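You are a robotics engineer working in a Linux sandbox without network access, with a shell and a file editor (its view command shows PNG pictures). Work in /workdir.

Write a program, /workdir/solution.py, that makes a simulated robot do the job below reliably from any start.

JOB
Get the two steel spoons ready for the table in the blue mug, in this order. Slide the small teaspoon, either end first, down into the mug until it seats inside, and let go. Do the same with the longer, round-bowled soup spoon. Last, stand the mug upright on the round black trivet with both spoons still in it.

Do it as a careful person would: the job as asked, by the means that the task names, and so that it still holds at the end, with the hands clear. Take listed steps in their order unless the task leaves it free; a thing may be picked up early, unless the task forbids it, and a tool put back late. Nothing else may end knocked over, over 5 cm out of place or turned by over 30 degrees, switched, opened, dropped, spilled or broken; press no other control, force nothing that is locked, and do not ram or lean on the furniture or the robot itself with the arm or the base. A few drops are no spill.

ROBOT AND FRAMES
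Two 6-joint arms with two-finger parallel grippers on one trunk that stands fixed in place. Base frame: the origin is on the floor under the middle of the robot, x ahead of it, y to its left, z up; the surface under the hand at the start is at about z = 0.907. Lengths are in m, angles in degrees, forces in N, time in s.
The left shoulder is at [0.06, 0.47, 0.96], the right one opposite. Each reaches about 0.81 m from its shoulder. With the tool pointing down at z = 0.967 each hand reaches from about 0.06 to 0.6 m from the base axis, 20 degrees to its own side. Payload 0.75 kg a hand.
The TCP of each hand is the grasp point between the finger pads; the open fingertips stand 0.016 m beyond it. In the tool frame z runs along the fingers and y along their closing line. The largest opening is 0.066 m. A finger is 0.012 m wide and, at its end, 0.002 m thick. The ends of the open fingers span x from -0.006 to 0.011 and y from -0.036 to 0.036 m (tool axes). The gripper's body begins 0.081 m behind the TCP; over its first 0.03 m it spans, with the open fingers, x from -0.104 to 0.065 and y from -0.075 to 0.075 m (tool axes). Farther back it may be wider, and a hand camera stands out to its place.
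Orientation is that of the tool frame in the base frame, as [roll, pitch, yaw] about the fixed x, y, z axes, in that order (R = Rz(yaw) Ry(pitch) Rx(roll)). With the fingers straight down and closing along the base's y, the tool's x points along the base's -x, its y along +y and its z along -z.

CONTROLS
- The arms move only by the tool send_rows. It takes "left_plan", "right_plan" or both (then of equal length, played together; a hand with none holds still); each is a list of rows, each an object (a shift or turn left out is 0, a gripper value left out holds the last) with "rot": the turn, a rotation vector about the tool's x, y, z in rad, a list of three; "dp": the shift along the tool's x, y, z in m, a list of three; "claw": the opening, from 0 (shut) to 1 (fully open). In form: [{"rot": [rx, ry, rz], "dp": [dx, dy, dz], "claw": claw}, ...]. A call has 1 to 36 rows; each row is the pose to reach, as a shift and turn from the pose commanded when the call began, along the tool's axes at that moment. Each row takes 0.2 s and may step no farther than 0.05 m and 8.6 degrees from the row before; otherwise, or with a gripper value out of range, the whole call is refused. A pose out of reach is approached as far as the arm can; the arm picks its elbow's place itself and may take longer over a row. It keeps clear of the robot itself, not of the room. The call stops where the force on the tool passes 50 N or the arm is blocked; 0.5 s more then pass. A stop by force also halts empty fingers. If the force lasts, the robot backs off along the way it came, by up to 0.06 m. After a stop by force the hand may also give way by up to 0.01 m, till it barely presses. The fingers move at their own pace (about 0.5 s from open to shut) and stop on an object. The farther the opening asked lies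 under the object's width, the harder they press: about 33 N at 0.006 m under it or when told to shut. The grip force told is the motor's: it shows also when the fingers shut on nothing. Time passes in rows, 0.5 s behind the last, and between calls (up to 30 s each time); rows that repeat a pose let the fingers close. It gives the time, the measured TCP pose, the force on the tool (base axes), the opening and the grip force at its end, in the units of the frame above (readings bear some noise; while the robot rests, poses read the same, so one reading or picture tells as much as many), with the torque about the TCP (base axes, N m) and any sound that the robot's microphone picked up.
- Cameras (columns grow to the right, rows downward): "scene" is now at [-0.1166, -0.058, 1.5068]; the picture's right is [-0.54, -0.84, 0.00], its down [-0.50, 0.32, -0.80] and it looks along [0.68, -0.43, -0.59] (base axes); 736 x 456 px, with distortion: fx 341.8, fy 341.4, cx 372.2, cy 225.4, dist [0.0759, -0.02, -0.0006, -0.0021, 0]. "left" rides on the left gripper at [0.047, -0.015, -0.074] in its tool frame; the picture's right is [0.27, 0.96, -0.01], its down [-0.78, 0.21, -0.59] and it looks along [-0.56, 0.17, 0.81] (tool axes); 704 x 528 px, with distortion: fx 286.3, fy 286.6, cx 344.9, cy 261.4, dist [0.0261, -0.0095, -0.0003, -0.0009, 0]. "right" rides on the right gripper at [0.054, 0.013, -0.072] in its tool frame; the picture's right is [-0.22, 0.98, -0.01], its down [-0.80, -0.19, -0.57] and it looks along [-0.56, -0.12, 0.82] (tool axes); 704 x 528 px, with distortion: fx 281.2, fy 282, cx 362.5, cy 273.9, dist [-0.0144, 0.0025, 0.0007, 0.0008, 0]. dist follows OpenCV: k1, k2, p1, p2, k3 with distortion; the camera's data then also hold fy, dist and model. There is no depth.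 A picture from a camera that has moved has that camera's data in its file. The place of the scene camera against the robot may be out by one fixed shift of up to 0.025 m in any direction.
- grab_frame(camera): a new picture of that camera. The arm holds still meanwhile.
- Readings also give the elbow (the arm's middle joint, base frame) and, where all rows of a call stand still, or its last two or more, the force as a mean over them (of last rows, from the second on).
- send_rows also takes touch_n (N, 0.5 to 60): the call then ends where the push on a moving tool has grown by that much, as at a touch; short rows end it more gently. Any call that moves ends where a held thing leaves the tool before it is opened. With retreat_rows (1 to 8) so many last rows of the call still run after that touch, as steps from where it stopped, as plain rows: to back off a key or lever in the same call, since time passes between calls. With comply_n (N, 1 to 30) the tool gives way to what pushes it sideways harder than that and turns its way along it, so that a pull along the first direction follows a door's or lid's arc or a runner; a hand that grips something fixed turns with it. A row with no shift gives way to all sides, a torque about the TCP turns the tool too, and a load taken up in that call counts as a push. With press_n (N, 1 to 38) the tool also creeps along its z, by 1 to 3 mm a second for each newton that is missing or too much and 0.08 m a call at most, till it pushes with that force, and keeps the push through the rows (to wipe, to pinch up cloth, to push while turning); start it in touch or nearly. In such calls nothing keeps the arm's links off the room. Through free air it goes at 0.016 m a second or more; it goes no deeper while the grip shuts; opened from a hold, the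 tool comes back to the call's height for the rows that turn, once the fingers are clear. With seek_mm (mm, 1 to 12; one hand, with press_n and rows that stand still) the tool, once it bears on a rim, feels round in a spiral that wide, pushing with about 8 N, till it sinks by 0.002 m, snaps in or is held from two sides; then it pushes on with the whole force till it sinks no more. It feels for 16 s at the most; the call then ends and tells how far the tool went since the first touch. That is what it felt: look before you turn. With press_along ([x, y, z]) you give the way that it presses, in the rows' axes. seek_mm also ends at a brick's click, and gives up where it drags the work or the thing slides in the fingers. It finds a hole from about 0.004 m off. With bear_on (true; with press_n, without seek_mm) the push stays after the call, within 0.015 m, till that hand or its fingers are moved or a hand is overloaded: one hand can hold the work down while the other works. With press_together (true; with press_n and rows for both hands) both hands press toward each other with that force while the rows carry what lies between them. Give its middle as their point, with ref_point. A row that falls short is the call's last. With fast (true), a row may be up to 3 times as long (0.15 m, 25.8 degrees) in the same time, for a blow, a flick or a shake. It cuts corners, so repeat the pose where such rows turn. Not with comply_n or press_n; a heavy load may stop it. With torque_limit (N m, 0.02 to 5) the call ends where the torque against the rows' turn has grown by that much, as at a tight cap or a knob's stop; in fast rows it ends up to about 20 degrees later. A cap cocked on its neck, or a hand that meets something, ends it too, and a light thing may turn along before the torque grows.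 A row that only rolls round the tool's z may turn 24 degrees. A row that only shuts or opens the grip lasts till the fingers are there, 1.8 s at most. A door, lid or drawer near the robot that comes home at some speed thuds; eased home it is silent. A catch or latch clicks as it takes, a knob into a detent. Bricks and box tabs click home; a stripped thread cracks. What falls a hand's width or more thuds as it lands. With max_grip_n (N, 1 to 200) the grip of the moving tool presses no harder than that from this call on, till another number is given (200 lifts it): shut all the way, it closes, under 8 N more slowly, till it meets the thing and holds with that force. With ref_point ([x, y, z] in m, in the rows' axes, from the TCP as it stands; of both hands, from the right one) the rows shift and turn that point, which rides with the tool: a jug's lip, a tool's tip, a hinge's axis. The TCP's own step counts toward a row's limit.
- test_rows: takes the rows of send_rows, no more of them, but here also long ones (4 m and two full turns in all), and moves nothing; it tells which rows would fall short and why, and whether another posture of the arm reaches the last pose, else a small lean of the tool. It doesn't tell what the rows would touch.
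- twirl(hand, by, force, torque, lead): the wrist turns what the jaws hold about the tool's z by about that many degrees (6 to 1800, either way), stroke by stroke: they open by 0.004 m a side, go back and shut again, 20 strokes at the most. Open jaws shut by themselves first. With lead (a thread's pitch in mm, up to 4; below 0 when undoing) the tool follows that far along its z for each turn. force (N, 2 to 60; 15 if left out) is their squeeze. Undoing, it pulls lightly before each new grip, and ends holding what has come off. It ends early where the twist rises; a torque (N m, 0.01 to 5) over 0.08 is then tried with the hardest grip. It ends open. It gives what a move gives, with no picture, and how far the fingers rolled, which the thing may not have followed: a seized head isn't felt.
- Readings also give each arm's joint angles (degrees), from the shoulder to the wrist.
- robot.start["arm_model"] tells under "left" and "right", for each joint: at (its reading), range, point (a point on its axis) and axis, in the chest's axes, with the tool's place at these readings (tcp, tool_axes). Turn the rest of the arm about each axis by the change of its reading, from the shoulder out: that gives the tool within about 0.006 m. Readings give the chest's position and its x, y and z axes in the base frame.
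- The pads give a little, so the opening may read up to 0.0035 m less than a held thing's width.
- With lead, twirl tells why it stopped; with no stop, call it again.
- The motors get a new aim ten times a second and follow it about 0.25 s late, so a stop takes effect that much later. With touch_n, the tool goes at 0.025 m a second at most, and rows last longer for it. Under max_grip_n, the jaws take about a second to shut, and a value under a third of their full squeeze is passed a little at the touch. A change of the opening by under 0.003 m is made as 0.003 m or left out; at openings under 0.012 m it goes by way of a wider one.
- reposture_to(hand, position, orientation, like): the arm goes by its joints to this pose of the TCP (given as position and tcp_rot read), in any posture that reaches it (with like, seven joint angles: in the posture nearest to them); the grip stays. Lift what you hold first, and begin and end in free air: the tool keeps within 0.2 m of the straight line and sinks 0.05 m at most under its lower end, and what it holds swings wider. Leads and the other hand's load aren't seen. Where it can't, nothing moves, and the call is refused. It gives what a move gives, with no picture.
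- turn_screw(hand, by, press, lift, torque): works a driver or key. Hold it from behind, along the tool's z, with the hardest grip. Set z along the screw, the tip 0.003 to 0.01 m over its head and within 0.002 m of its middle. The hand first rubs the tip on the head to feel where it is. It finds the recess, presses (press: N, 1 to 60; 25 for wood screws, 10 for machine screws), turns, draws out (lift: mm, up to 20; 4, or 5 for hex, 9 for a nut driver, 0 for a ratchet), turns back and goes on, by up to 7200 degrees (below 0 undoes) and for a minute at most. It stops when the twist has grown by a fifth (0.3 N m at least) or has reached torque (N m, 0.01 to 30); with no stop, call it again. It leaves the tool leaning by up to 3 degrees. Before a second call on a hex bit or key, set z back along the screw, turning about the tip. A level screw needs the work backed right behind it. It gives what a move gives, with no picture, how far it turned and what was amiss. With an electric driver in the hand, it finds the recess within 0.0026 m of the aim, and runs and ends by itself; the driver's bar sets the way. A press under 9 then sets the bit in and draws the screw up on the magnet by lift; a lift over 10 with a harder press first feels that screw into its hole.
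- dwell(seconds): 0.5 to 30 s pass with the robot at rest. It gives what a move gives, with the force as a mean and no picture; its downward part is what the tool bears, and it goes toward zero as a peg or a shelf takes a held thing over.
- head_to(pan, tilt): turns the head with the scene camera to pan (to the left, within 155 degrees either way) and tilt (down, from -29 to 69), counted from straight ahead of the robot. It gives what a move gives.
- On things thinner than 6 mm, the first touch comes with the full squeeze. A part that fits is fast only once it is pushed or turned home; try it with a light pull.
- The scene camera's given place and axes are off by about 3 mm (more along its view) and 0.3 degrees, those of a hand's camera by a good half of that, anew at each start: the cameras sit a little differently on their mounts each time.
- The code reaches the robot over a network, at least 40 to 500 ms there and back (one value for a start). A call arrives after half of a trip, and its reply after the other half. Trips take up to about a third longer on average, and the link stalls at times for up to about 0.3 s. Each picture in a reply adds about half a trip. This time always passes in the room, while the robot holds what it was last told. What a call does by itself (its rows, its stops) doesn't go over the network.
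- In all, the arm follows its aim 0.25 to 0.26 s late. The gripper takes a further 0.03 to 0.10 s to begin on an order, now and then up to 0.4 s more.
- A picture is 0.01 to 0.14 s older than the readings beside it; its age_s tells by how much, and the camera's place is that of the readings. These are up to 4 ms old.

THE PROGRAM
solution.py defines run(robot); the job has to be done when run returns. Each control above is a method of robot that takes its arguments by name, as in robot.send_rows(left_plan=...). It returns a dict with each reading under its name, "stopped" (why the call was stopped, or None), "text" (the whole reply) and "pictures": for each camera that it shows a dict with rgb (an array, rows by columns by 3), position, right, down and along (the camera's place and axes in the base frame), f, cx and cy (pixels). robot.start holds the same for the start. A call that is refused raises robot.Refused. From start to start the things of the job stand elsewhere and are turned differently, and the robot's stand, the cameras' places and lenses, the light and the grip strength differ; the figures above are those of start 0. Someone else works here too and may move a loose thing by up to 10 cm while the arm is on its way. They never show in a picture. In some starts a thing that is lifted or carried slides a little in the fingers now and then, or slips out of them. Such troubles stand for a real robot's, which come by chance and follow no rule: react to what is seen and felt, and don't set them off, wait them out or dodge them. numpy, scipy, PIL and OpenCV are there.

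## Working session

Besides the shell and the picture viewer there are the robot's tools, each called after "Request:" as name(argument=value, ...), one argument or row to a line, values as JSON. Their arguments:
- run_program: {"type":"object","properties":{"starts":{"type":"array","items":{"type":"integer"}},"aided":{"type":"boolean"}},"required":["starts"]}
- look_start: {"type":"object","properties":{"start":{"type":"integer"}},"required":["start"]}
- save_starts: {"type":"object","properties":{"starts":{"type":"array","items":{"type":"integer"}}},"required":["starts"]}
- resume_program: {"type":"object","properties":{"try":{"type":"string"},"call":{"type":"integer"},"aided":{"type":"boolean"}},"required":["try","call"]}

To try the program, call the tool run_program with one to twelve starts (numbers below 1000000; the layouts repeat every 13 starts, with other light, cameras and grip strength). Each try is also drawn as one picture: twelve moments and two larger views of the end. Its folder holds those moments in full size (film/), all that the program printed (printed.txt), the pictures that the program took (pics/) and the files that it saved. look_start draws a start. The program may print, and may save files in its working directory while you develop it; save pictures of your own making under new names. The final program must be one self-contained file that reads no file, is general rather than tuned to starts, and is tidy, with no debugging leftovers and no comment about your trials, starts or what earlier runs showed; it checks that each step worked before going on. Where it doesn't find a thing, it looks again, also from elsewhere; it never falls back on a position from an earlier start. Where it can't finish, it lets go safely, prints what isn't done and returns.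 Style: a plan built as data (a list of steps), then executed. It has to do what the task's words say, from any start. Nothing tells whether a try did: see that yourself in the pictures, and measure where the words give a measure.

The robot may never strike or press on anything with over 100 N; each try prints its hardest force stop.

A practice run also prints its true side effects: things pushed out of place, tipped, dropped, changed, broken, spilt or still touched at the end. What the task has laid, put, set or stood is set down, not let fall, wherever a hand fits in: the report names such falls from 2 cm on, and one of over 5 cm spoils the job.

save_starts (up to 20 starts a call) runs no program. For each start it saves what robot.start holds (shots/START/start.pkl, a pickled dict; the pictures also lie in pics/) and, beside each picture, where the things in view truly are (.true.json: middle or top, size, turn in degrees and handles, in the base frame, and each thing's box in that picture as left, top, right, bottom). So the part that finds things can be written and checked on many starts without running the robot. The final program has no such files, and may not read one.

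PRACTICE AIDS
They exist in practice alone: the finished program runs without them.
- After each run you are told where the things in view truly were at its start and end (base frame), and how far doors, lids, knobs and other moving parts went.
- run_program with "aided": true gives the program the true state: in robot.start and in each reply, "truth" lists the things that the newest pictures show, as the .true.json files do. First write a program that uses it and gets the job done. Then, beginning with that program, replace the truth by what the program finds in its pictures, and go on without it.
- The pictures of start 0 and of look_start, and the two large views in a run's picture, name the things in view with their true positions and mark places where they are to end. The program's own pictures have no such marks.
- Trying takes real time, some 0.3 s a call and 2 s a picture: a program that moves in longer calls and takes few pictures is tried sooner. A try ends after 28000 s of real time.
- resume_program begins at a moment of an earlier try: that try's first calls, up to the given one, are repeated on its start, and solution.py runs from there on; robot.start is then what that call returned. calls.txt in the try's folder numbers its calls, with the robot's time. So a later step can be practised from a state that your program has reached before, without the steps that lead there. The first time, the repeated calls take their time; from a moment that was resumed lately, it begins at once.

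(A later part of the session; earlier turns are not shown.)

```bash
cd /workdir && python3 -c "
import json,pickle
for i in range(8,20):
    s=pickle.load(open(f'shots/{i}/start.pkl','rb'))
    print(i, s['right_position'], s['left_position'], s['head pan, tilt'], s['pictures']['scene']['f'], s['pictures']['right']['f'])
    for t in json.load(open(f'shots/{i}/pics/000_scene.true.json'))['things']:
        if 'size' not in t: print('    ',t); continue
        print('    ',t['name'],t['centre'],t['size'],t['yaw'],t['tilt'],t['foot_top_z'])
"
```

```text
8 [0.2505, -0.1461, 1.1947] [0.3003, 0.4707, 1.1898] [-7.0, 41.1] 335.5 312.1
     teaspoon [0.551, 0.129, 0.917] [0.134, 0.028, 0.014] 83.0 0 [0.91, 0.923]
     mug [0.406, 0.001, 0.959] [0.111, 0.075, 0.098] -112.0 0 [0.91, 1.008]
     soup spoon [0.346, -0.188, 0.919] [0.171, 0.043, 0.018] 73.0 0 [0.91, 0.928]
     trivet [0.597, -0.179, 0.919] [0.173, 0.173, 0.019] -79.0 0 [0.91, 0.928]
9 [0.2686, -0.1113, 1.1802] [0.2695, 0.1077, 1.1803] [-14.3, 39.5] 297.2 299.9
     teaspoon [0.372, 0.072, 0.91] [0.147, 0.03, 0.015] -4.0 0 [0.902, 0.917]
     mug [0.547, 0.081, 0.948] [0.122, 0.082, 0.092] 161.0 0 [0.902, 0.994]
     soup spoon [0.341, -0.113, 0.912] [0.187, 0.048, 0.02] 156.0 0 [0.902, 0.922]
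     trivet [0.559, -0.159, 0.911] [0.19, 0.19, 0.017] -12.0 0 [0.902, 0.92]
     lid [0.7, 0.222, 1.13] [0.032, 0.032, 0.018] 55.0 0 [1.121, 1.139]
10 [0.2511, -0.1463, 1.1934] [0.3008, 0.4696, 1.1901] [6.2, 46.5] 315.5 295.9
     teaspoon [0.519, 0.135, 0.925] [0.133, 0.027, 0.014] -115.0 0 [0.918, 0.932]
     mug [0.373, 0.035, 0.963] [0.111, 0.074, 0.089] -165.0 0 [0.918, 1.007]
     soup spoon [0.391, -0.218, 0.927] [0.169, 0.043, 0.018] -118.0 0 [0.918, 0.936]
     trivet [0.576, -0.096, 0.927] [0.172, 0.172, 0.017] 86.0 0 [0.918, 0.935]
     lid [0.648, 0.313, 1.013] [0.039, 0.039, 0.018] -174.0 0 [1.004, 1.022]
     spice jar [0.648, 0.313, 0.968] [0.043, 0.043, 0.1] -174.0 0 [0.918, 1.018]
11 [0.2862, -0.2098, 1.2066] [0.3002, 0.4697, 1.1576] [-14.7, 43.2] 285.8 299.8
     teaspoon [0.353, 0.086, 0.926] [0.15, 0.031, 0.015] 154.0 0 [0.919, 0.934]
     mug [0.574, 0.022, 0.969] [0.125, 0.084, 0.101] 129.0 0 [0.919, 1.02]
     soup spoon [0.489, -0.365, 0.929] [0.191, 0.049, 0.02] -31.0 0 [0.919, 0.939]
     trivet [0.598, -0.194, 0.928] [0.194, 0.194, 0.019] 0.0 0 [0.919, 0.938]
12 [0.3004, -0.4706, 1.1573] [0.3001, 0.4695, 1.1579] [-1.2, 43.8] 366.5 312.5
     teaspoon [0.638, 0.215, 0.925] [0.132, 0.027, 0.013] 134.0 0 [0.919, 0.932]
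     mug [0.435, 0.082, 0.969] [0.11, 0.074, 0.1] 112.0 0 [0.919, 1.019]
     soup spoon [0.392, -0.161, 0.927] [0.168, 0.043, 0.018] -90.0 0 [0.919, 0.936]
     trivet [0.612, -0.124, 0.928] [0.171, 0.171, 0.019] -19.0 0 [0.919, 0.938]
     bag of flour [0.603, -0.383, 1.013] [0.121, 0.081, 0.188] 120.0 0 [0.919, 1.107]
     juice glass [0.619, -0.518, 0.963] [0.064, 0.063, 0.089] -54.0 0 [0.919, 1.008]
13 [0.2603, -0.3275, 1.1859] [0.301, 0.4698, 1.1823] [-13.9, 34.9] 354.9 305.2
     teaspoon [0.541, -0.224, 0.913] [0.134, 0.028, 0.014] 103.0 0 [0.907, 0.92]
     mug [0.378, -0.178, 0.952] [0.111, 0.075, 0.091] 133.0 0 [0.907, 0.998]
     soup spoon [0.324, -0.43, 0.916] [0.17, 0.043, 0.018] 81.0 0 [0.907, 0.924]
     trivet [0.574, -0.476, 0.915] [0.173, 0.173, 0.017] -106.0 0 [0.907, 0.924]
14 [0.3005, -0.4704, 1.1577] [0.2965, 0.1948, 1.1991] [-2.3, 46.1] 286.6 318.1
     teaspoon [0.444, 0.388, 0.919] [0.143, 0.029, 0.015] 97.0 0 [0.911, 0.926]
     mug [0.535, 0.14, 0.961] [0.119, 0.08, 0.1] -1.0 0 [0.911, 1.011]
     soup spoon [0.371, -0.03, 0.921] [0.182, 0.046, 0.019] 178.0 0 [0.911, 0.93]
     trivet [0.577, -0.192, 0.921] [0.185, 0.185, 0.019] -26.0 0 [0.911, 0.93]
     juice glass [0.645, -0.452, 0.95] [0.062, 0.061, 0.077] -78.0 0 [0.911, 0.989]
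     lid [0.701, 0.204, 1.006] [0.039, 0.039, 0.018] 58.0 0 [0.997, 1.015]
15 [0.2999, -0.4704, 1.1571] [0.3003, 0.4696, 1.1572] [5.8, 48.0] 368.9 280.5
     teaspoon [0.456, 0.247, 0.918] [0.143, 0.029, 0.014] -26.0 0 [0.911, 0.925]
     mug [0.543, 0.098, 0.96] [0.118, 0.08, 0.097] 107.0 0 [0.911, 1.008]
     soup spoon [0.401, -0.292, 0.92] [0.181, 0.046, 0.019] 122.0 0 [0.911, 0.93]
     trivet [0.584, -0.141, 0.92] [0.184, 0.184, 0.018] -87.0 0 [0.911, 0.929]
     lid [0.639, 0.249, 1.005] [0.039, 0.039, 0.018] -32.0 0 [0.996, 1.014]
16 [0.3004, -0.4694, 1.1577] [0.2998, 0.4698, 1.1581] [-16.5, 51.0] 269.9 298.4
     teaspoon [0.5, 0.267, 0.909] [0.135, 0.028, 0.014] 180.0 0 [0.902, 0.916]
     mug [0.493, 0.09, 0.953] [0.112, 0.076, 0.101] 50.0 0 [0.902, 1.004]
     soup spoon [0.542, -0.234, 0.911] [0.172, 0.044, 0.018] -13.0 0 [0.902, 0.92]
     trivet [0.645, -0.079, 0.912] [0.174, 0.174, 0.019] -83.0 0 [0.902, 0.922]
     pepper mill [0.619, -0.419, 0.992] [0.06, 0.06, 0.179] 43.0 0 [0.902, 1.081]
     juice glass [0.689, -0.508, 0.947] [0.061, 0.059, 0.089] -134.0 0 [0.902, 0.991]
17 [0.2768, -0.2218, 1.1919] [0.301, 0.4704, 1.1894] [-9.5, 49.8] 347.4 263.1
     teaspoon [0.438, 0.152, 0.914] [0.129, 0.026, 0.013] -85.0 0 [0.907, 0.921]
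     mug [0.342, -0.096, 0.956] [0.107, 0.072, 0.098] -177.0 0 [0.907, 1.005]
     soup spoon [0.334, -0.38, 0.916] [0.164, 0.042, 0.017] 99.0 0 [0.907, 0.925]
     trivet [0.545, -0.342, 0.917] [0.166, 0.166, 0.019] 1.0 0 [0.907, 0.926]
     squash bottle [0.341, -0.625, 1.021] [0.096, 0.094, 0.228] -123.0 0 [0.907, 1.135]
18 [0.2532, -0.1413, 1.1899] [0.3006, 0.4704, 1.1827] [-16.1, 48.6] 301.4 331.0
     teaspoon [0.658, 0.042, 0.917] [0.147, 0.03, 0.015] 80.0 0 [0.909, 0.924]
     mug [0.478, -0.062, 0.956] [0.122, 0.082, 0.094] 179.0 0 [0.909, 1.003]
     soup spoon [0.391, -0.286, 0.919] [0.187, 0.048, 0.02] 145.0 0 [0.909, 0.929]
     trivet [0.644, -0.231, 0.918] [0.19, 0.19, 0.018] 67.0 0 [0.909, 0.927]
19 [0.2647, -0.1182, 1.1782] [0.3085, 0.1753, 1.1793] [-12.5, 36.9] 293.2 265.6
     teaspoon [0.558, 0.144, 0.91] [0.137, 0.028, 0.014] -142.0 0 [0.903, 0.917]
     mug [0.383, 0.115, 0.948] [0.114, 0.077, 0.089] 88.0 0 [0.903, 0.993]
     soup spoon [0.492, -0.194, 0.912] [0.175, 0.044, 0.018] 82.0 0 [0.903, 0.922]
     trivet [0.646, -0.083, 0.912] [0.177, 0.177, 0.017] 0.0 0 [0.903, 0.92]
     lid [0.6, 0.346, 0.998] [0.039, 0.039, 0.018] 93.0 0 [0.989, 1.007]
     spice jar [0.6, 0.346, 0.953] [0.043, 0.043, 0.1] 93.0 0 [0.903, 1.003]
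```

Request:
look_start(
  start=3,
)

```text
clock: 0.0
left_position: [0.2643, 0.1202, 1.1907]
left_tcp_rot: [179.4, -0.4, -180.0]
left_contact_force: [-0.2, 1.0, -0.4]
left_wrist_torque: [-0.03, -0.02, 0.01]
left_grip_width: 0.0661
left_grip_force: 0.1
left_joint angles: [59.7, 20.4, 0.0, 35.0, 0.1, 125.3, 59.7]
left_elbow: [0.141, 0.331, 1.2202]
right_position: [0.3002, -0.4698, 1.1578]
right_tcp_rot: [180.0, -0.4, -179.8]
right_contact_force: [-0.9, 0.0, -0.9]
right_wrist_torque: [-0.03, 0.03, 0.01]
right_grip_width: 0.0661
right_grip_force: 0.0
right_joint angles: [0.0, -19.3, 0.0, 90.9, 0.1, 108.9, -0.2]
right_elbow: [0.0168, -0.4698, 1.263]
chest position: [0.0001, -0.0, 0.96]
chest axes: [[1.0, 0.0, 0.0], [0.0, 1.0, 0.0], [0.0, 0.0, 1.0]]
head pan, tilt: [-11.0, 36.4]
pictures: runs/002_start3/pics/000_scene.png, runs/002_start3/pics/000_right.png, runs/002_start3/pics/000_left.png
```

View /workdir/runs/002_start3/pics/000_left.png

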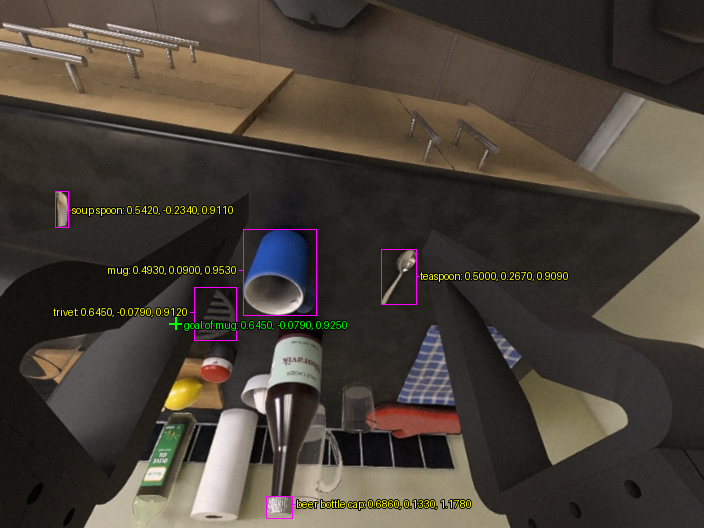

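View /workdir/runs/002_start3/pics/000_scene.png

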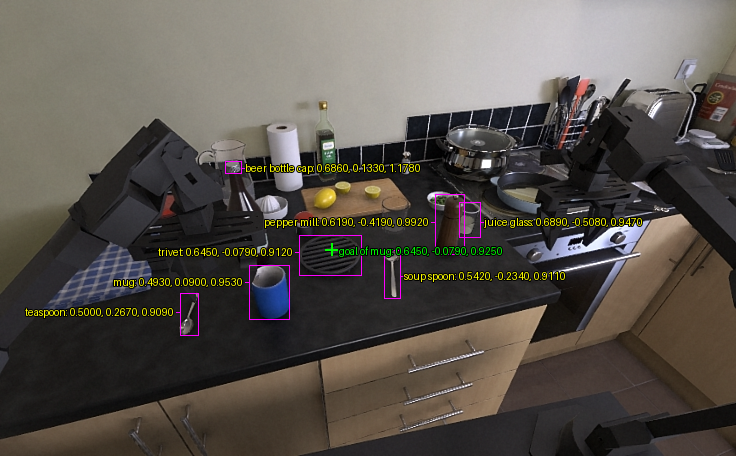

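```bash
cd /workdir && cat > dev/kin.py <<'EOF'
import numpy as np, cv2
from scipy.spatial.transform import Rotation as Rot
SIDE={'left':-1.0,'right':1.0}
SH={'left':np.array([0.06,0.47,0.96]),'right':np.array([0.06,-0.47,0.96])}
UP=np.hypot(0.06,0.3); OFF=np.arctan2(0.06,0.3); FORE=0.3; HAND=0.2
def Rz(a): c,s=np.cos(a),np.sin(a); return np.array([[c,-s,0],[s,c,0],[0,0,1.]])
def Ry(a): c,s=np.cos(a),np.sin(a); return np.array([[c,0,s],[0,1,0],[-s,0,c]])
def Rx(a): c,s=np.cos(a),np.sin(a); return np.array([[1,0,0],[0,c,-s],[0,s,c]])
def fk(h,q):
    q=np.radians(q); s=SIDE[h]
    A=Rz(s*q[0]); e=SH[h]+A@Ry(q[1])@[0.06,0,0.3]
    F=A@Ry(q[1]+q[3]); w=e+F[:,2]*FORE
    R=F@Rz(s*q[4])@Ry(q[5])@Rz(s*q[6])
    return w+R[:,2]*HAND,R
def ik(h,p,R):
    s=SIDE[h]; w=p-HAND*R[:,2]-SH[h]
    a=np.arctan2(w[1],w[0]); r=np.hypot(w[0],w[1]); d=np.hypot(r,w[2])
    if d>UP+FORE: return None
    b=np.arccos((UP*UP+d*d-FORE*FORE)/(2*UP*d)); c=np.arccos((FORE*FORE+d*d-UP*UP)/(2*FORE*d))
    t=np.arctan2(r,w[2]); q2=t-b-OFF; q4=t+c-q2
    M=(Rz(a)@Ry(t+c)).T@R
    q6=np.arccos(M[2,2]); q5=np.arctan2(M[1,2],M[0,2]); q7=np.arctan2(M[2,1],-M[2,0])
    return np.degrees([s*a,q2,0,q4,s*q5,q6,s*q7])
def pose(r,h): return np.array(r[h+'_position']),Rot.from_euler('xyz',r[h+'_tcp_rot'],degrees=True).as_matrix()
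def camR(c): return np.array([c['right'],c['down'],c['along']]).T
def proj(c,P):
    P=(np.atleast_2d(P)-c['position'])@camR(c)
    K=np.array([[c['f'],0,c['cx']],[0,c['fy'],c['cy']],[0,0,1]])
    return cv2.projectPoints(P,np.zeros(3),np.zeros(3),K,np.array(c['dist'],float))[0][:,0]
EOF
cat > dev/chk.py <<'EOF'
import sys; sys.path.insert(0,'/workdir/dev')
from kin import *
import pickle,json
np.set_printoptions(precision=3,suppress=True,linewidth=200)
for i in range(20):
    s=pickle.load(open(f'shots/{i}/start.pkl','rb'))
    o=[]
    for h in('left','right'):
        p,R=pose(s,h); p2,R2=fk(h,s[h+'_joint angles']); c=s['pictures'][h]
        o+=[round(np.linalg.norm(p-p2)*1000,1), R.T@(c['position']-p), (R.T@c['along']).round(2),c['f']]
    c=s['pictures']['scene']
    t=[t for t in json.load(open(f'shots/{i}/pics/000_scene.true.json'))['things'] if t['name']=='trivet'][0]
    a=np.linspace(0,6.283,60); P=np.array(t['centre'])+np.c_[np.cos(a),np.sin(a),0*a]*t['size'][0]/2; P[:,2]=t['foot_top_z'][1]-0.003
    uv=proj(c,P)
    print(i,*o,(np.r_[uv.min(0),uv.max(0)]-t['box']).round(1))
EOF
python3 dev/chk.py
```

```text
0 0.6 [ 0.046 -0.015 -0.074] [-0.56  0.17  0.81] 286.3 0.3 [ 0.054  0.013 -0.073] [-0.56 -0.11  0.82] 281.2 [-4.9 -3.8 -5.4 -5.8]
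1 0.8 [ 0.051 -0.008 -0.075] [-0.65  0.13  0.75] 307.5 0.6 [ 0.051  0.013 -0.072] [-0.53 -0.09  0.84] 301.7 [ -4.6  -5.3  -6.4 -10.1]
2 0.4 [ 0.049 -0.008 -0.072] [-0.51  0.18  0.84] 277.1 0.6 [ 0.055  0.011 -0.073] [-0.52 -0.13  0.84] 284.8 [2.6 5.1 4.2 4.1]
3 0.3 [ 0.054 -0.012 -0.073] [-0.6   0.16  0.78] 283.4 0.3 [ 0.054  0.011 -0.075] [-0.52 -0.16  0.84] 322.8 [-2.5 -0.3 -2.1 -1.4]
4 0.3 [ 0.053 -0.008 -0.071] [-0.52  0.18  0.84] 270.9 0.9 [ 0.053  0.011 -0.072] [-0.65 -0.1   0.76] 319.3 [-2.9 -1.8 -3.9 -3.8]
5 0.4 [ 0.052 -0.014 -0.075] [-0.57  0.11  0.81] 279.0 0.4 [ 0.047  0.018 -0.074] [-0.57 -0.11  0.81] 272.8 [-2.3 -1.7 -3.1 -6. ]
6 0.3 [ 0.043 -0.014 -0.069] [-0.53  0.13  0.84] 316.2 0.4 [ 0.054  0.018 -0.074] [-0.58 -0.09  0.81] 276.6 [ 4.9  0.7  4.7 -1.4]
7 0.4 [ 0.05  -0.017 -0.075] [-0.64  0.13  0.76] 278.8 0.4 [ 0.048  0.019 -0.071] [-0.55 -0.08  0.83] 286.3 [-3.3 -0.3 -4.  -4.8]
8 0.4 [ 0.048 -0.01  -0.072] [-0.59  0.1   0.8 ] 271.3 0.4 [ 0.047  0.019 -0.073] [-0.59 -0.15  0.8 ] 312.1 [ 3.1 -2.5  1.8 -5.6]
9 0.2 [ 0.051 -0.008 -0.073] [-0.59  0.13  0.8 ] 263.5 1.1 [ 0.046  0.019 -0.073] [-0.5  -0.18  0.84] 299.9 [-7.3 -1.3 -6.9 -1.7]
10 0.9 [ 0.044 -0.017 -0.072] [-0.57  0.18  0.8 ] 306.5 0.4 [ 0.047  0.017 -0.07 ] [-0.53 -0.19  0.83] 295.9 [0.3 4.7 1.9 2.3]
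11 0.6 [ 0.049 -0.018 -0.074] [-0.56  0.2   0.81] 294.8 0.7 [ 0.047  0.013 -0.07 ] [-0.56 -0.09  0.82] 299.8 [ 3.9 -0.   4.8 -0.5]
12 0.5 [ 0.049 -0.008 -0.074] [-0.54  0.13  0.83] 276.0 0.2 [ 0.053  0.019 -0.074] [-0.62 -0.17  0.77] 312.5 [ -3.1  -4.2  -3.4 -11.3]
13 0.7 [ 0.051 -0.009 -0.074] [-0.55  0.09  0.83] 270.4 0.2 [ 0.052  0.015 -0.072] [-0.58 -0.1   0.81] 305.2 [-2.9  1.4 -1.9 -0.4]
14 0.8 [ 0.045 -0.014 -0.07 ] [-0.64  0.11  0.76] 305.4 0.5 [ 0.049  0.015 -0.075] [-0.58 -0.09  0.81] 318.1 [-3.  -4.6 -4.1 -9.1]
15 0.4 [ 0.054 -0.02  -0.076] [-0.64  0.14  0.75] 307.9 0.6 [ 0.052  0.019 -0.074] [-0.64 -0.13  0.76] 280.5 [-6.7 -3.4 -8.4 -7.4]
16 0.3 [ 0.048 -0.01  -0.069] [-0.56  0.18  0.81] 302.2 0.2 [ 0.045  0.016 -0.071] [-0.6  -0.16  0.78] 298.4 [-0.3 -4.7 -1.5 -7. ]
17 0.6 [ 0.048 -0.009 -0.074] [-0.62  0.13  0.77] 333.8 0.4 [ 0.053  0.015 -0.075] [-0.61 -0.16  0.78] 263.1 [ 8.7 -2.1  9.8 -3.9]
18 0.5 [ 0.046 -0.016 -0.07 ] [-0.58  0.13  0.81] 298.4 0.3 [ 0.046  0.017 -0.072] [-0.57 -0.15  0.81] 331.0 [-3.1 -1.4 -2.1 -4.8]
19 0.9 [ 0.045 -0.01  -0.071] [-0.59  0.15  0.79] 282.3 0.4 [ 0.053  0.011 -0.073] [-0.53 -0.17  0.83] 265.6 [-3.4  2.1 -2.1  2.3]
```

```bash
cd /workdir && cat > dev/exp_base.py <<'EOF'
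import pickle,time
np.set_printoptions(precision=4,suppress=True,linewidth=200)
LOG=[]
class B:
    def __init__(s,robot):
        s.r=robot; s.last=robot.start; s.cmd={h:pose(robot.start,h) for h in SIDE}; s.truth={}
        s.note(robot.start,'start')
    def note(s,r,tag):
        if 'right_position' in r: s.last=r
        for t in (r.get('truth') or []): s.truth[t['name']]=t
        LOG.append((tag,{k:v for k,v in r.items()},dict(s.cmd)))
        return r
    def go(s,h,p,R,claw=None,step=0.03,turn=6,hold=0,tag='',**kw):
        p0,R0=s.cmd[h]; dp=R0.T@(np.array(p)-p0); rv=Rot.from_matrix(R0.T@R).as_rotvec()
        n=int(max(1,np.ceil(np.linalg.norm(dp)/step),np.ceil(np.degrees(np.linalg.norm(rv))/turn)))
        n=min(n,36-hold)
        rows=[{'dp':list(dp*k/n),'rot':list(rv*k/n)} for k in list(range(1,n+1))+[n]*hold]
        if claw is not None:
            for w in rows: w['claw']=claw
        r=s.r.send_rows(**{h+'_plan':rows},**kw)
        s.cmd[h]=(np.array(p,float),R)
        s.note(r,tag)
        pm,Rm=pose(r,h)
        print(tag,h,'t',r['clock'],'p',pm,'err',(pm-p)*1000,np.degrees(Rot.from_matrix(Rm@R.T).as_rotvec()).round(1),'F',r[h+'_contact_force'],'w',r[h+'_grip_width'],r[h+'_grip_force'],'q',r[h+'_joint angles'],r['stopped'],list(r['pictures']))
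        if r['stopped']: s.cmd[h]=(pm,Rm)
        return r
    def pic(s,c,tag=''):
        return s.note(s.r.grab_frame(camera=c),'pic '+c+' '+tag)
    def save(s): pickle.dump(LOG,open('log.pkl','wb'))
def tool(az,tilt,roll=0):
    return Rz(np.radians(az))@Ry(np.pi-np.radians(tilt))@Rz(np.radians(roll))
EOF
cat > dev/exp1.py <<'EOF'
def run(robot):
    b=B(robot)
    try:
        print(type(robot.start['truth']))
        sp=b.truth['soup spoon']; c=np.array(sp['centre']); az=sp['yaw']; u=np.array([np.cos(np.radians(az)),np.sin(np.radians(az)),0])
        z0=sp['foot_top_z'][0]
        g=c-u*(sp['size'][0]/2-0.025); g[2]=z0
        R=tool(az,30); h='right'
        r=b.go(h,g+[0,0,0.2],R,tag='above'); print(r['text']); print(r.keys())
        r=b.pic(h); print(r['text']); print(r.keys())
        b.go(h,g+[0,0,0.10],R,tag='10'); b.pic(h)
        b.go(h,g+[0,0,0.05],R,claw=0.5,tag='5'); b.pic(h)
        b.go('left',[0.25,0.0,1.08],tool(-75,60),tag='left'); b.pic('left')
        r=b.go(h,g+[0,0,0.0],R,step=0.004,tag='touch',touch_n=5); print(r['text']); b.pic(h); b.pic('scene')
        p,Rm=b.cmd[h]
        b.go(h,p,Rm,tag='still')
        b.go(h,p+[0,0,0.002],Rm,tag='up2')
        b.go(h,p+[0,0,0.002],Rm,claw=0,hold=3,tag='shut'); b.pic(h); print(b.truth['soup spoon'])
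        b.go(h,p+[0,0,0.05],Rm,tag='lift'); b.pic(h); print(b.truth['soup spoon'])
        b.go(h,p+[0,0,0.28],Rm,tag='lift'); b.pic(h); print(b.truth['soup spoon'])
        P=np.array([0.45,-0.25,1.2])
        b.go(h,P,tool(30,50,0),tag='a'); b.pic(h); print(b.truth['soup spoon'])
        b.go(h,P,tool(30,60,-90),tag='b'); b.pic(h); print(b.truth['soup spoon']);b.pic('scene')
        b.go(h,P,tool(30,60,-170),tag='c'); b.pic(h); print(b.truth['soup spoon']); b.pic('left');b.pic('scene')
    finally:
        b.save()
EOF
cat dev/kin.py dev/exp_base.py dev/exp1.py > solution.py
```

```text
(no output)
```

Request:
run_program(
  starts=[4],
  aided=true,
)

```text
start 4: the program ran to its end; ended at 34 s after 28 calls; force stops 0; side effects: soup spoon is still touched; picture: runs/003_start4/film.png
truly, at the start (base frame, m): teaspoon middle [0.438, 0.152, 0.914], turned -85.0 degrees; mug middle [0.342, -0.096, 0.956], turned -177.0 degrees; soup spoon middle [0.334, -0.38, 0.916], turned 99.0 degrees; trivet middle [0.545, -0.342, 0.917], turned 1.0 degrees; squash bottle cap middle [0.341, -0.625, 1.131], turned -123.0 degrees; squash bottle middle [0.341, -0.625, 1.021], turned -123.0 degrees
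truly, at the end (base frame, m): teaspoon middle [0.438, 0.152, 0.914], turned -85.0 degrees; mug middle [0.342, -0.096, 0.956], turned -177.0 degrees; soup spoon middle [0.461, -0.238, 1.133], turned 131.0 degrees; trivet middle [0.545, -0.342, 0.917], turned 1.0 degrees; dial middle [0.747, -0.186, 0.953], turned to 0.0 degrees (shut 0.0, open 355.0); kitchen timer middle [0.747, -0.186, 0.924], turned -76.0 degrees; squash bottle cap middle [0.341, -0.625, 1.131], turned -123.0 degrees; squash bottle middle [0.341, -0.625, 1.021], turned -123.0 degrees; lemon middle [0.824, -0.332, 0.953], turned -66.0 degrees
truly, parts that move: top drawer unit drawer slides from 0 (shut) to 506 (open) mm: 0 at the start, 0 to 0 on the way, 0 at the end; second drawer unit drawer slides from 0 (shut) to 506 (open) mm: 0 at the start, 0 to 0 on the way, 0 at the end; dial turns from 0 (shut) to 355 (open) degrees: 0 at the start, 0 to 0 on the way, 0 at the end
e commanded pose now lies on the row's line, as far along as the tool got
still right t 15.9 p [ 0.3432 -0.4362  0.926 ] err [0.  0.  0.1] [0. 0. 0.] F [4.7, -2.0, 2.3] w 0.0329 0.1 q [-12.4, -1.2, 0.0, 124.0, 29.7, 71.5, -124.6] None []
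up2 right t 16.7 p [ 0.3427 -0.4358  0.9263] err [-0.5  0.4 -1.6] [0.2 0.2 0.1] F [1.7, -1.0, -2.3] w 0.0329 0.2 q [-12.4, -1.2, 0.0, 124.0, 29.7, 71.8, -124.6] None []
shut right t 18.4 p [ 0.3424 -0.4354  0.9265] err [-0.8  0.8 -1.4] [0.3 0.3 0.1] F [-1.2, 0.1, -0.3] w 0.0091 33.2 q [-12.4, -1.2, 0.0, 124.0, 29.8, 71.9, -124.6] None []
{'name': 'soup spoon', 'centre': [0.331, -0.38, 0.916], 'size': [0.164, 0.042, 0.017], 'yaw': 101.0, 'tilt': 0, 'foot_top_z': [0.907, 0.925], 'handles': [[0.336, -0.403, 0.916]]}
lift right t 19.6 p [ 0.3399 -0.4355  0.9681] err [-3.3  0.7 -7.8] [0.7 1.5 0.3] F [-0.8, 1.6, -9.9] w 0.0091 33.1 q [-12.6, -4.8, 0.0, 119.4, 28.7, 80.3, -120.2] None []
{'name': 'soup spoon', 'centre': [0.329, -0.381, 0.959], 'size': [0.164, 0.042, 0.017], 'yaw': 101.0, 'tilt': 1, 'foot_top_z': [0.949, 0.968], 'handles': [[0.333, -0.404, 0.958]]}
lift right t 22.0 p [ 0.3395 -0.4386  1.2054] err [-3.7 -2.4 -0.5] [0.2 0.1 0.1] F [-10.7, 4.2, -13.3] w 0.0091 33.2 q [-13.1, -6.6, 0.0, 74.5, 32.8, 119.9, -97.5] None []
{'name': 'soup spoon', 'centre': [0.329, -0.385, 1.194], 'size': [0.164, 0.042, 0.017], 'yaw': 100.0, 'tilt': 1, 'foot_top_z': [1.183, 1.204], 'handles': [[0.333, -0.408, 1.194]]}
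a right t 25.4 p [ 0.4476 -0.2505  1.1987] err [-2.4 -0.5 -1.3] [-0.6  0.6 -0. ] F [-7.5, -5.9, -7.9] w 0.0091 32.6 q [29.3, -11.1, 0.0, 88.9, 0.5, 53.0, -1.0] None []
{'name': 'soup spoon', 'centre': [0.498, -0.224, 1.2], 'size': [0.164, 0.042, 0.017], 'yaw': 31.0, 'tilt': 17, 'foot_top_z': [1.168, 1.232], 'handles': [[0.479, -0.236, 1.193]]}
b right t 29.4 p [ 0.4541 -0.2455  1.1921] err [ 4.1  4.5 -7.9] [-0.8  1.3  0.2] F [11.4, 8.3, 7.9] w 0.0091 33.0 q [29.4, -14.1, 0.0, 98.1, 1.1, 37.4, -91.3] None []
{'name': 'soup spoon', 'centre': [0.463, -0.196, 1.166], 'size': [0.164, 0.042, 0.017], 'yaw': 94.0, 'tilt': 64, 'foot_top_z': [1.12, 1.212], 'handles': [[0.465, -0.218, 1.173]]}
c right t 33.3 p [ 0.4534 -0.2466  1.1916] err [ 3.4  3.4 -8.4] [-0.5  1.5 -0. ] F [10.1, 6.2, 4.3] w 0.0091 33.2 q [29.2, -14.4, 0.0, 98.5, 1.3, 37.2, -171.3] None []
{'name': 'soup spoon', 'centre': [0.461, -0.238, 1.133], 'size': [0.164, 0.042, 0.017], 'yaw': 131.0, 'tilt': 88, 'foot_top_z': [1.049, 1.217], 'handles': [[0.463, -0.24, 1.156]]}
```

```bash
cd /workdir && ls runs/003_start4 runs/003_start4/pics | head -70 | tr '\n' ' '; head -c 5000 runs/003_start4/printed.txt | grep -v '^left_\|^chest'
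```

```text
runs/003_start4: calls.txt film film.png log.pkl pics printed.txt solution.py  runs/003_start4/pics: 000_left.json 000_left.png 000_right.json 000_right.png 000_scene.json 000_scene.png 002_right.json 002_right.png 005_right.json 005_right.png 007_right.json 007_right.png 010_left.json 010_left.png 012_right.json 012_right.png 013_scene.json 013_scene.png 017_right.json 017_right.png 019_right.json 019_right.png 022_right.json 022_right.png 024_right.json 024_right.png 027_right.json 027_right.png 028_scene.json 028_scene.png 030_right.json 030_right.png 031_left.json 031_left.png 032_scene.json 032_scene.png <class 'list'>
above right t 4.4 p [ 0.3408 -0.437   1.1087] err [-2.1168 -0.7018  1.7   ] [ 0.2 -0.1 -0.3] F [-7.7, 3.5, -5.4] w 0.0661 0.1 q [-12.6, -10.5, 0.0, 97.5, 28.7, 103.1, -107.3] None []
clock: 4.4
right_position: [0.3408, -0.437, 1.1087]
right_tcp_rot: [-179.9, 30.2, -81.2]
right_contact_force: [-7.7, 3.5, -5.4]
right_wrist_torque: [-0.17, -0.29, -0.22]
right_grip_width: 0.0661
right_grip_force: 0.1
right_joint angles: [-12.6, -10.5, 0.0, 97.5, 28.7, 103.1, -107.3]
right_elbow: [0.064, -0.4711, 1.2661]
right joints allow a turn about the tool's z of: [280.0, -60.0]
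head pan, tilt: [-12.0, 45.7]
dict_keys(['stopped', 'text', 'clock', 'left_position', 'left_tcp_rot', 'left_contact_force', 'left_wrist_torque', 'left_grip_width', 'left_grip_force', 'left_joint angles', 'left_elbow', 'right_position', 'right_tcp_rot', 'right_contact_force', 'right_wrist_torque', 'right_grip_width', 'right_grip_force', 'right_joint angles', 'right_elbow', "right joints allow a turn about the tool's z of", 'chest position', 'chest axes', 'head pan, tilt', 'truth', 'pictures'])
taken
dict_keys(['stopped', 'text', 'taken', 'truth', 'pictures'])
10 right t 6.1 p [ 0.3444 -0.437   1.0112] err [ 1.4832 -0.7018  4.2   ] [ 0.4 -0.5  0.1] F [1.5, -0.3, 6.7] w 0.0661 0.1 q [-12.6, -7.9, 0.0, 113.7, 28.2, 86.4, -116.8] None []
5 right t 7.3 p [ 0.3439 -0.437   0.9596] err [ 0.9832 -0.7018  2.6   ] [ 0.1 -0.2  0. ] F [1.9, -2.3, 6.8] w 0.0329 0.1 q [-12.5, -4.4, 0.0, 120.3, 28.6, 77.5, -121.3] None []
left left t 11.6 p [0.2492 0.0045 1.0719] err [-0.8  4.5 -8.1] [1.3 0.  0.1] F [-4.7, 11.4, -0.6] w 0.0661 0.0 q [64.4, -2.5, 0.0, 109.2, 30.8, 17.3, -35.4] None []
touch right t 14.7 p [ 0.3432 -0.4362  0.9259] err [ 0.2832  0.0982 18.9   ] [ 0.2 -0.2 -0.1] F [2.2, -3.3, 1.6] w 0.0329 0.2 q [-12.4, -1.2, 0.0, 124.0, 29.6, 71.5, -124.6] stopped in row 11 (right hand): the force on the tool changed by as much as was asked; the commanded pose now lies on the row's line, as far along as the tool got []
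clock: 14.7
right_position: [0.3432, -0.4362, 0.9259]
right_tcp_rot: [-179.7, 30.2, -80.9]
right_contact_force: [2.2, -3.3, 1.6]
right_wrist_torque: [-0.22, -0.16, -0.09]
right_grip_width: 0.0329
right_grip_force: 0.2
right_joint angles: [-12.4, -1.2, 0.0, 124.0, 29.6, 71.5, -124.6]
right_elbow: [0.1119, -0.4811, 1.261]
right joints allow a turn about the tool's z of: [300.0, -50.0]
head pan, tilt: [-12.0, 45.7]
stopped in row 11 (right hand): the force on the tool changed by as much as was asked; the commanded pose now lies on the row's line, as far along as the tool got
still right t 15.9 p [ 0.3432 -0.4362  0.926 ] err [0.  0.  0.1] [0. 0. 0.] F [4.7, -2.0, 2.3] w 0.0329 0.1 q [-12.4, -1.2, 0.0, 124.0, 29.7, 71.5, -124.6] None []
up2 right t 16.7 p [ 0.3427 -0.4358  0.9263] err [-0.5  0.4 -1.6] [0.2 0.2 0.1] F [1.7, -1.0, -2.3] w 0.0329 0.2 q [-12.4, -1.2, 0.0, 124.0, 29.7, 71.8, -124.6] None []
shut right t 18.4 p [ 0.3424 -0.4354  0.9265] err [-0.8  0.8 -1.4] [0.3 0.3 0.1] F [-1.2, 0.1, -0.3] w 0.0091 33.2 q [-12.4, -1.2, 0.0, 124.0, 29.8, 71.9, -124.6] None []
{'name': 'soup spoon', 'centre': [0.331, -0.38, 0.916], 'size': [0.164, 0.042, 0.017], 'yaw': 101.0, 'tilt': 0, 'foot_top_z': [0.907, 0.925], 'handles': [[0.336, -0.403, 0.916]]}
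lift right t 19.6 p [ 0.3399 -0.4355  0.9681] err [-3.3  0.7 -7.8] [0.7 1.5 0.3] F [-0.8, 1.6, -9.9] w 0.0091 33.1 q [-12.6, -4.8, 0.0, 119.4, 28.7, 80.3, -120.2] None []
{'name': 'soup spoon', 'centre': [0.329, -0.381, 0.959], 'size': [0.164, 0.042, 0.017], 'yaw': 101.0, 'tilt': 1, 'foot_top_z': [0.949, 0.968], 'handles': [[0.333, -0.404, 0.958]]}
lift right t 22.0 p [ 0.3395 -0.4386  1.2054] err [-3.7 -2.4 -0.5] [0.2 0.1 0.1] F [-10.7, 4.2, -13.3] w 0.0091 33.2 q [-13.1, -6.6, 0.0, 74.5, 32.8, 119.9, -97.5] None []
{'name': 'soup spoon', 'centre': [0.329, -0.385, 1.194], 'size': [0.164, 0.042, 0.017], 'yaw': 100.0, 'tilt': 1, 'foot_top_z': [1.183, 1.204], 'handles': [[0.333, -0.408, 1.194]]}
a right t 25.4 p [ 0.4476 -0.2505  1.1987] err [-2.4 -0.5 -1.3] [-0.6  0.6 -0. ] F [-7.5, -5.9, -7.9] w 0.0091 32.6 q [29.3, -11.1, 0.0, 88.9, 0.5, 53.0, -1.0] None []
{'name': 'soup spoon', 'centre': [0.498, -0.224, 1.2], 'siz
```

View /workdir/runs/003_start4/film.png

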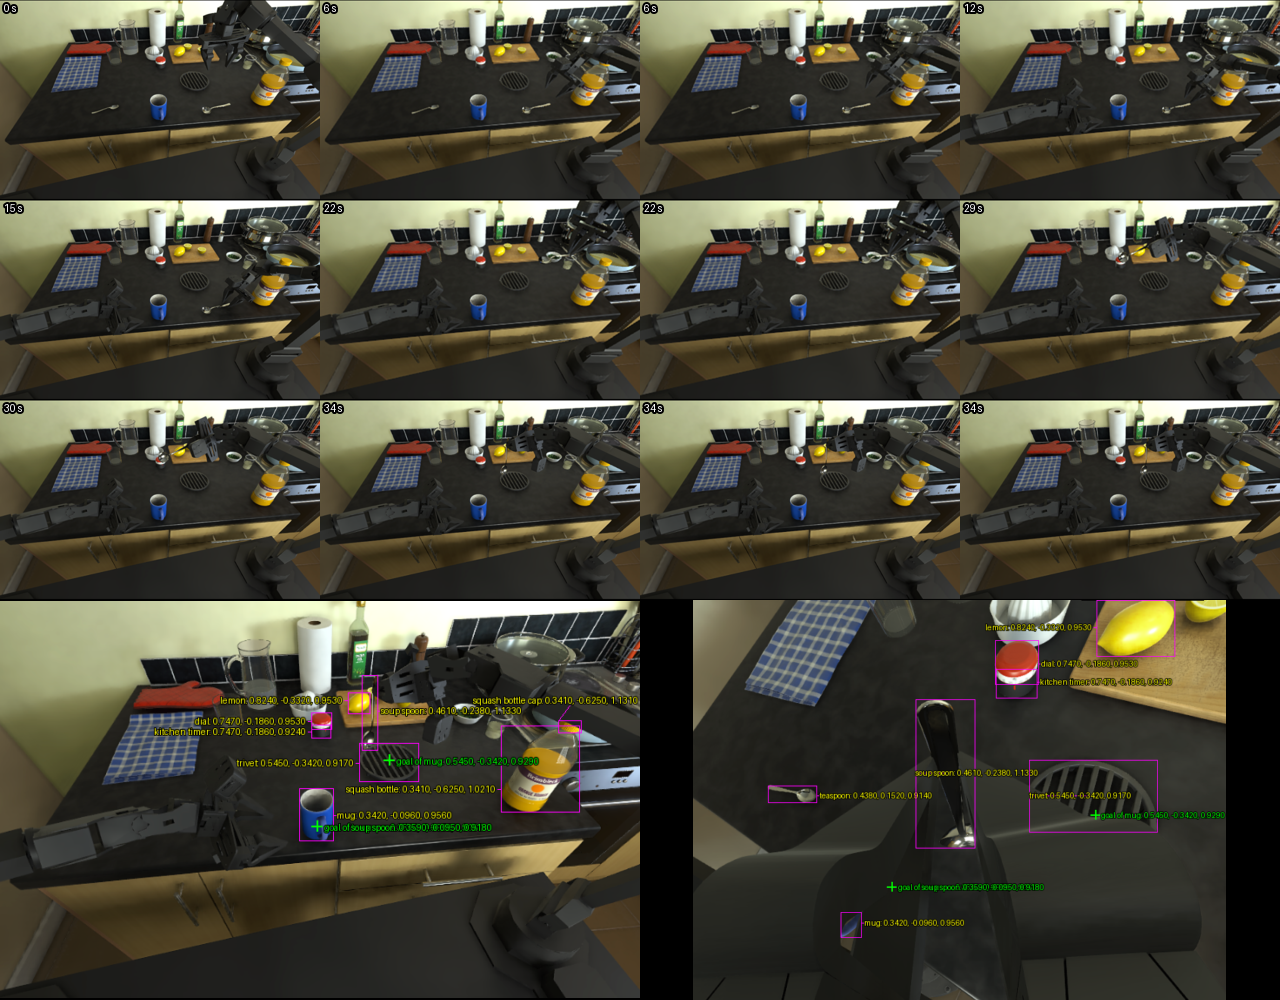

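```bash
cd /workdir && cat > dev/mont.py <<'EOF'
import sys,cv2,numpy as np,glob,os
def mont(ims,cols,out,w=None,labels=None):
    w=w or ims[0].shape[1]; h=max(int(i.shape[0]*w/i.shape[1]) for i in ims)
    T=[]
    for k,i in enumerate(ims):
        if i.ndim==2: i=cv2.cvtColor(i,cv2.COLOR_GRAY2BGR)
        t=np.zeros((h,w,3),np.uint8); j=cv2.resize(i,(w,int(i.shape[0]*w/i.shape[1])),interpolation=cv2.INTER_AREA); t[:j.shape[0]]=j
        if labels: cv2.putText(t,str(labels[k]),(4,14),0,0.45,(0,255,255),1)
        T.append(t)
    while len(T)%cols: T.append(np.zeros_like(T[0]))
    cv2.imwrite(out,np.vstack([np.hstack(T[k:k+cols]) for k in range(0,len(T),cols)]))
if __name__=='__main__':
    cols,w=int(sys.argv[1]),int(sys.argv[2]); fs=sys.argv[3:]
    mont([cv2.imread(f) for f in fs],cols,'/workdir/dev/m.png',w,[os.path.basename(f)[:-4] for f in fs])
EOF
cd runs/003_start4/pics && python3 /workdir/dev/mont.py 2 704 002_right.png 005_right.png 007_right.png 010_left.png 017_right.png 031_left.png
```

```text
(no output)
```

View /workdir/dev/m.png

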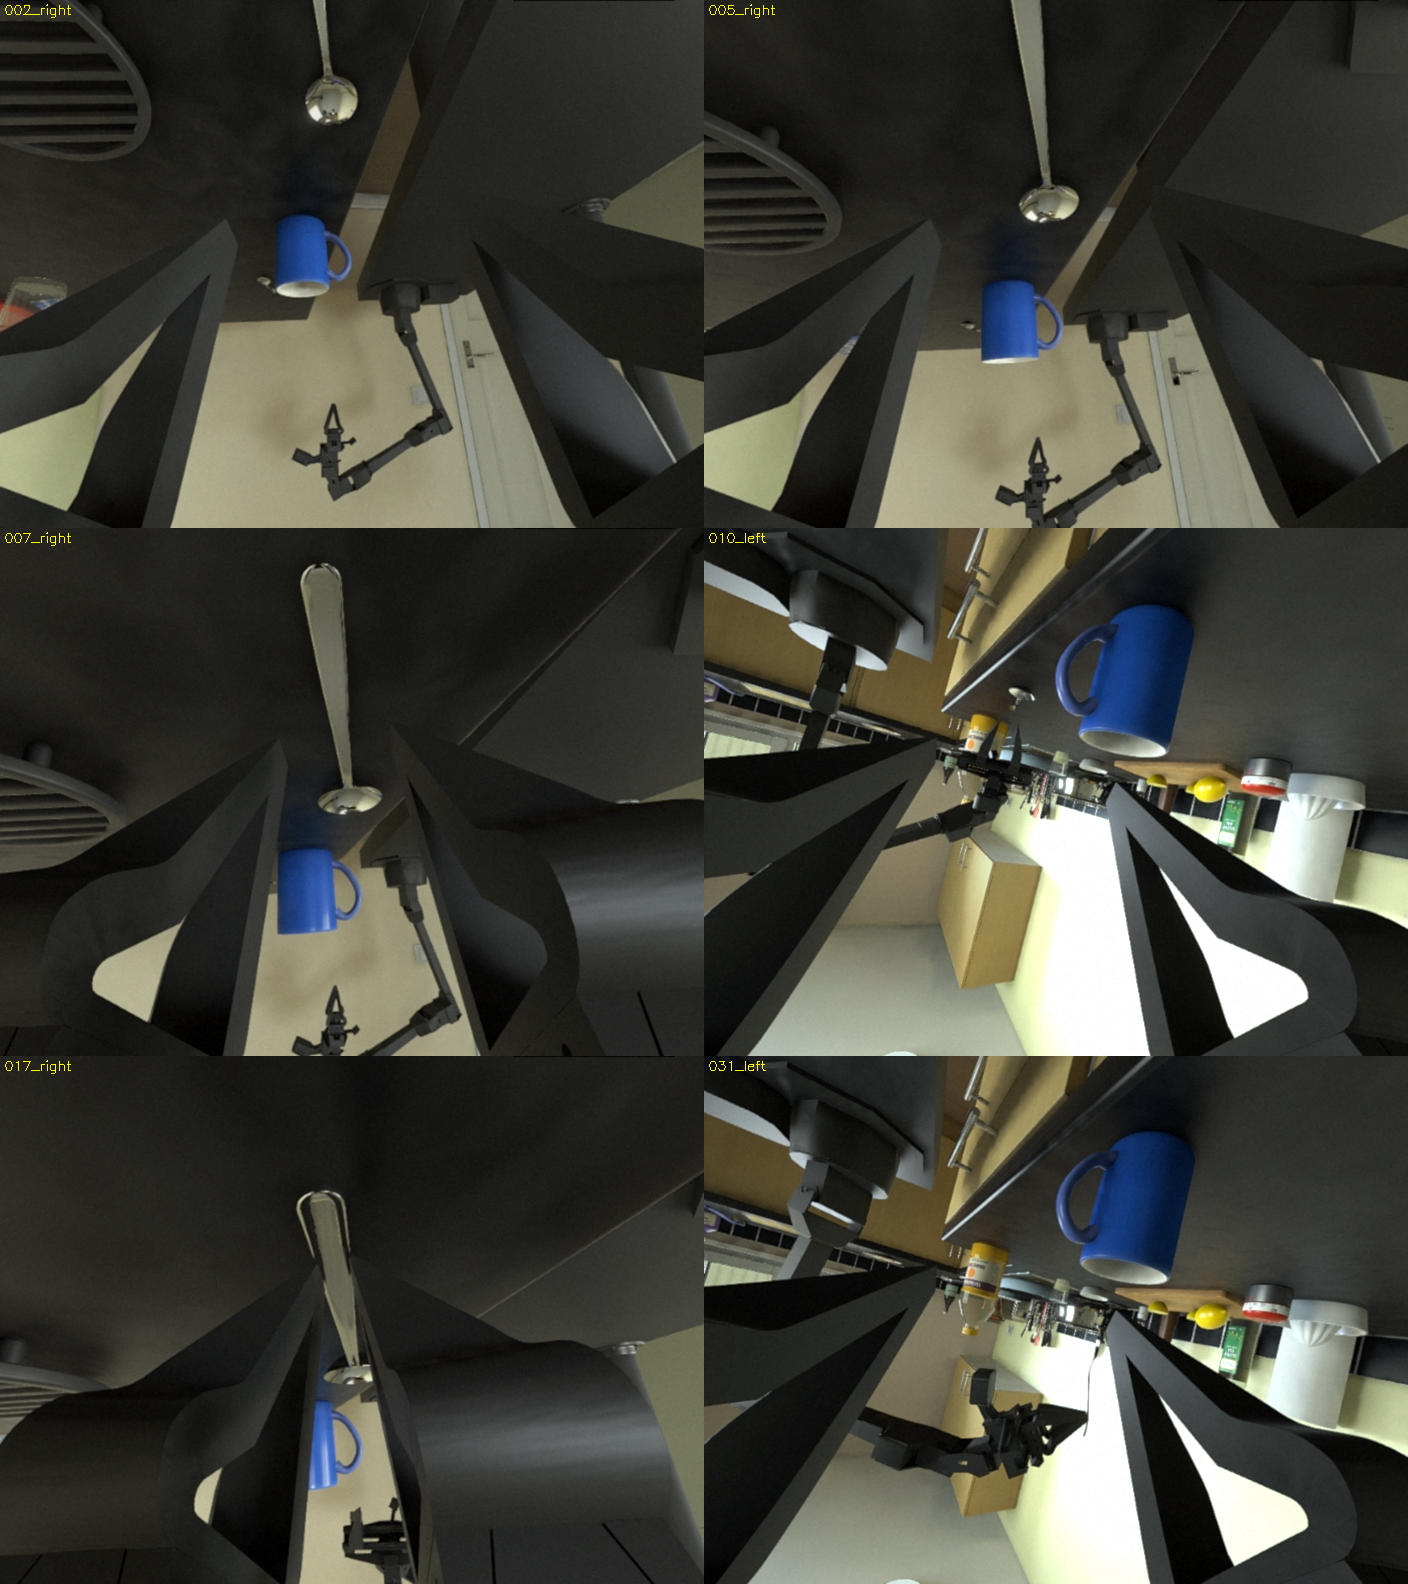

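```bash
cd /workdir && cat > dev/exp2.py <<'EOF'
def run(robot):
    b=B(robot)
    try:
        h='right'
        b.go('left',[0.3,0.47,1.2],tool(0,0))
        P=np.array([0.42,-0.25,1.2])
        def v(p,az,t,ro):
            b.go(h,p,tool(az,t,ro),turn=8); b.pic(h)
        for ro in (0,-40,-80,-120,-165,-120,-60,0,40,80,120,165): v(P,30,55,ro)
        v([0.5,-0.1,1.2],40,55,165); v([0.5,-0.1,1.1],40,55,165);v([0.35,-0.2,1.15],10,55,120)
        v([0.4,-0.2,1.2],20,40,60)
        v([0.4,-0.25,1.2],0,10,0); v([0.4,-0.25,1.1],40,10,0); v([0.4,-0.25,1.1],80,15,0);v([0.45,-0.35,1.1],120,15,0)
        v([0.45,-0.35,1.05],60,15,0);v([0.35,-0.4,1.05],20,15,0);v([0.35,-0.3,1.1],-20,10,0);v([0.4,-0.25,1.1],-60,10,0)
        v([0.5,-0.2,1.1],0,30,0);v([0.55,-0.15,1.1],35,35,0);v([0.55,-0.15,1.15],35,50,-90);v([0.5,-0.2,1.2],60,50,-140)
    finally:
        b.save()
EOF
cat dev/kin.py dev/exp_base.py dev/exp2.py | sed 's/^        print(tag,h/        if 0: print(tag,h/' > solution.py
```

```text
(no output)
```

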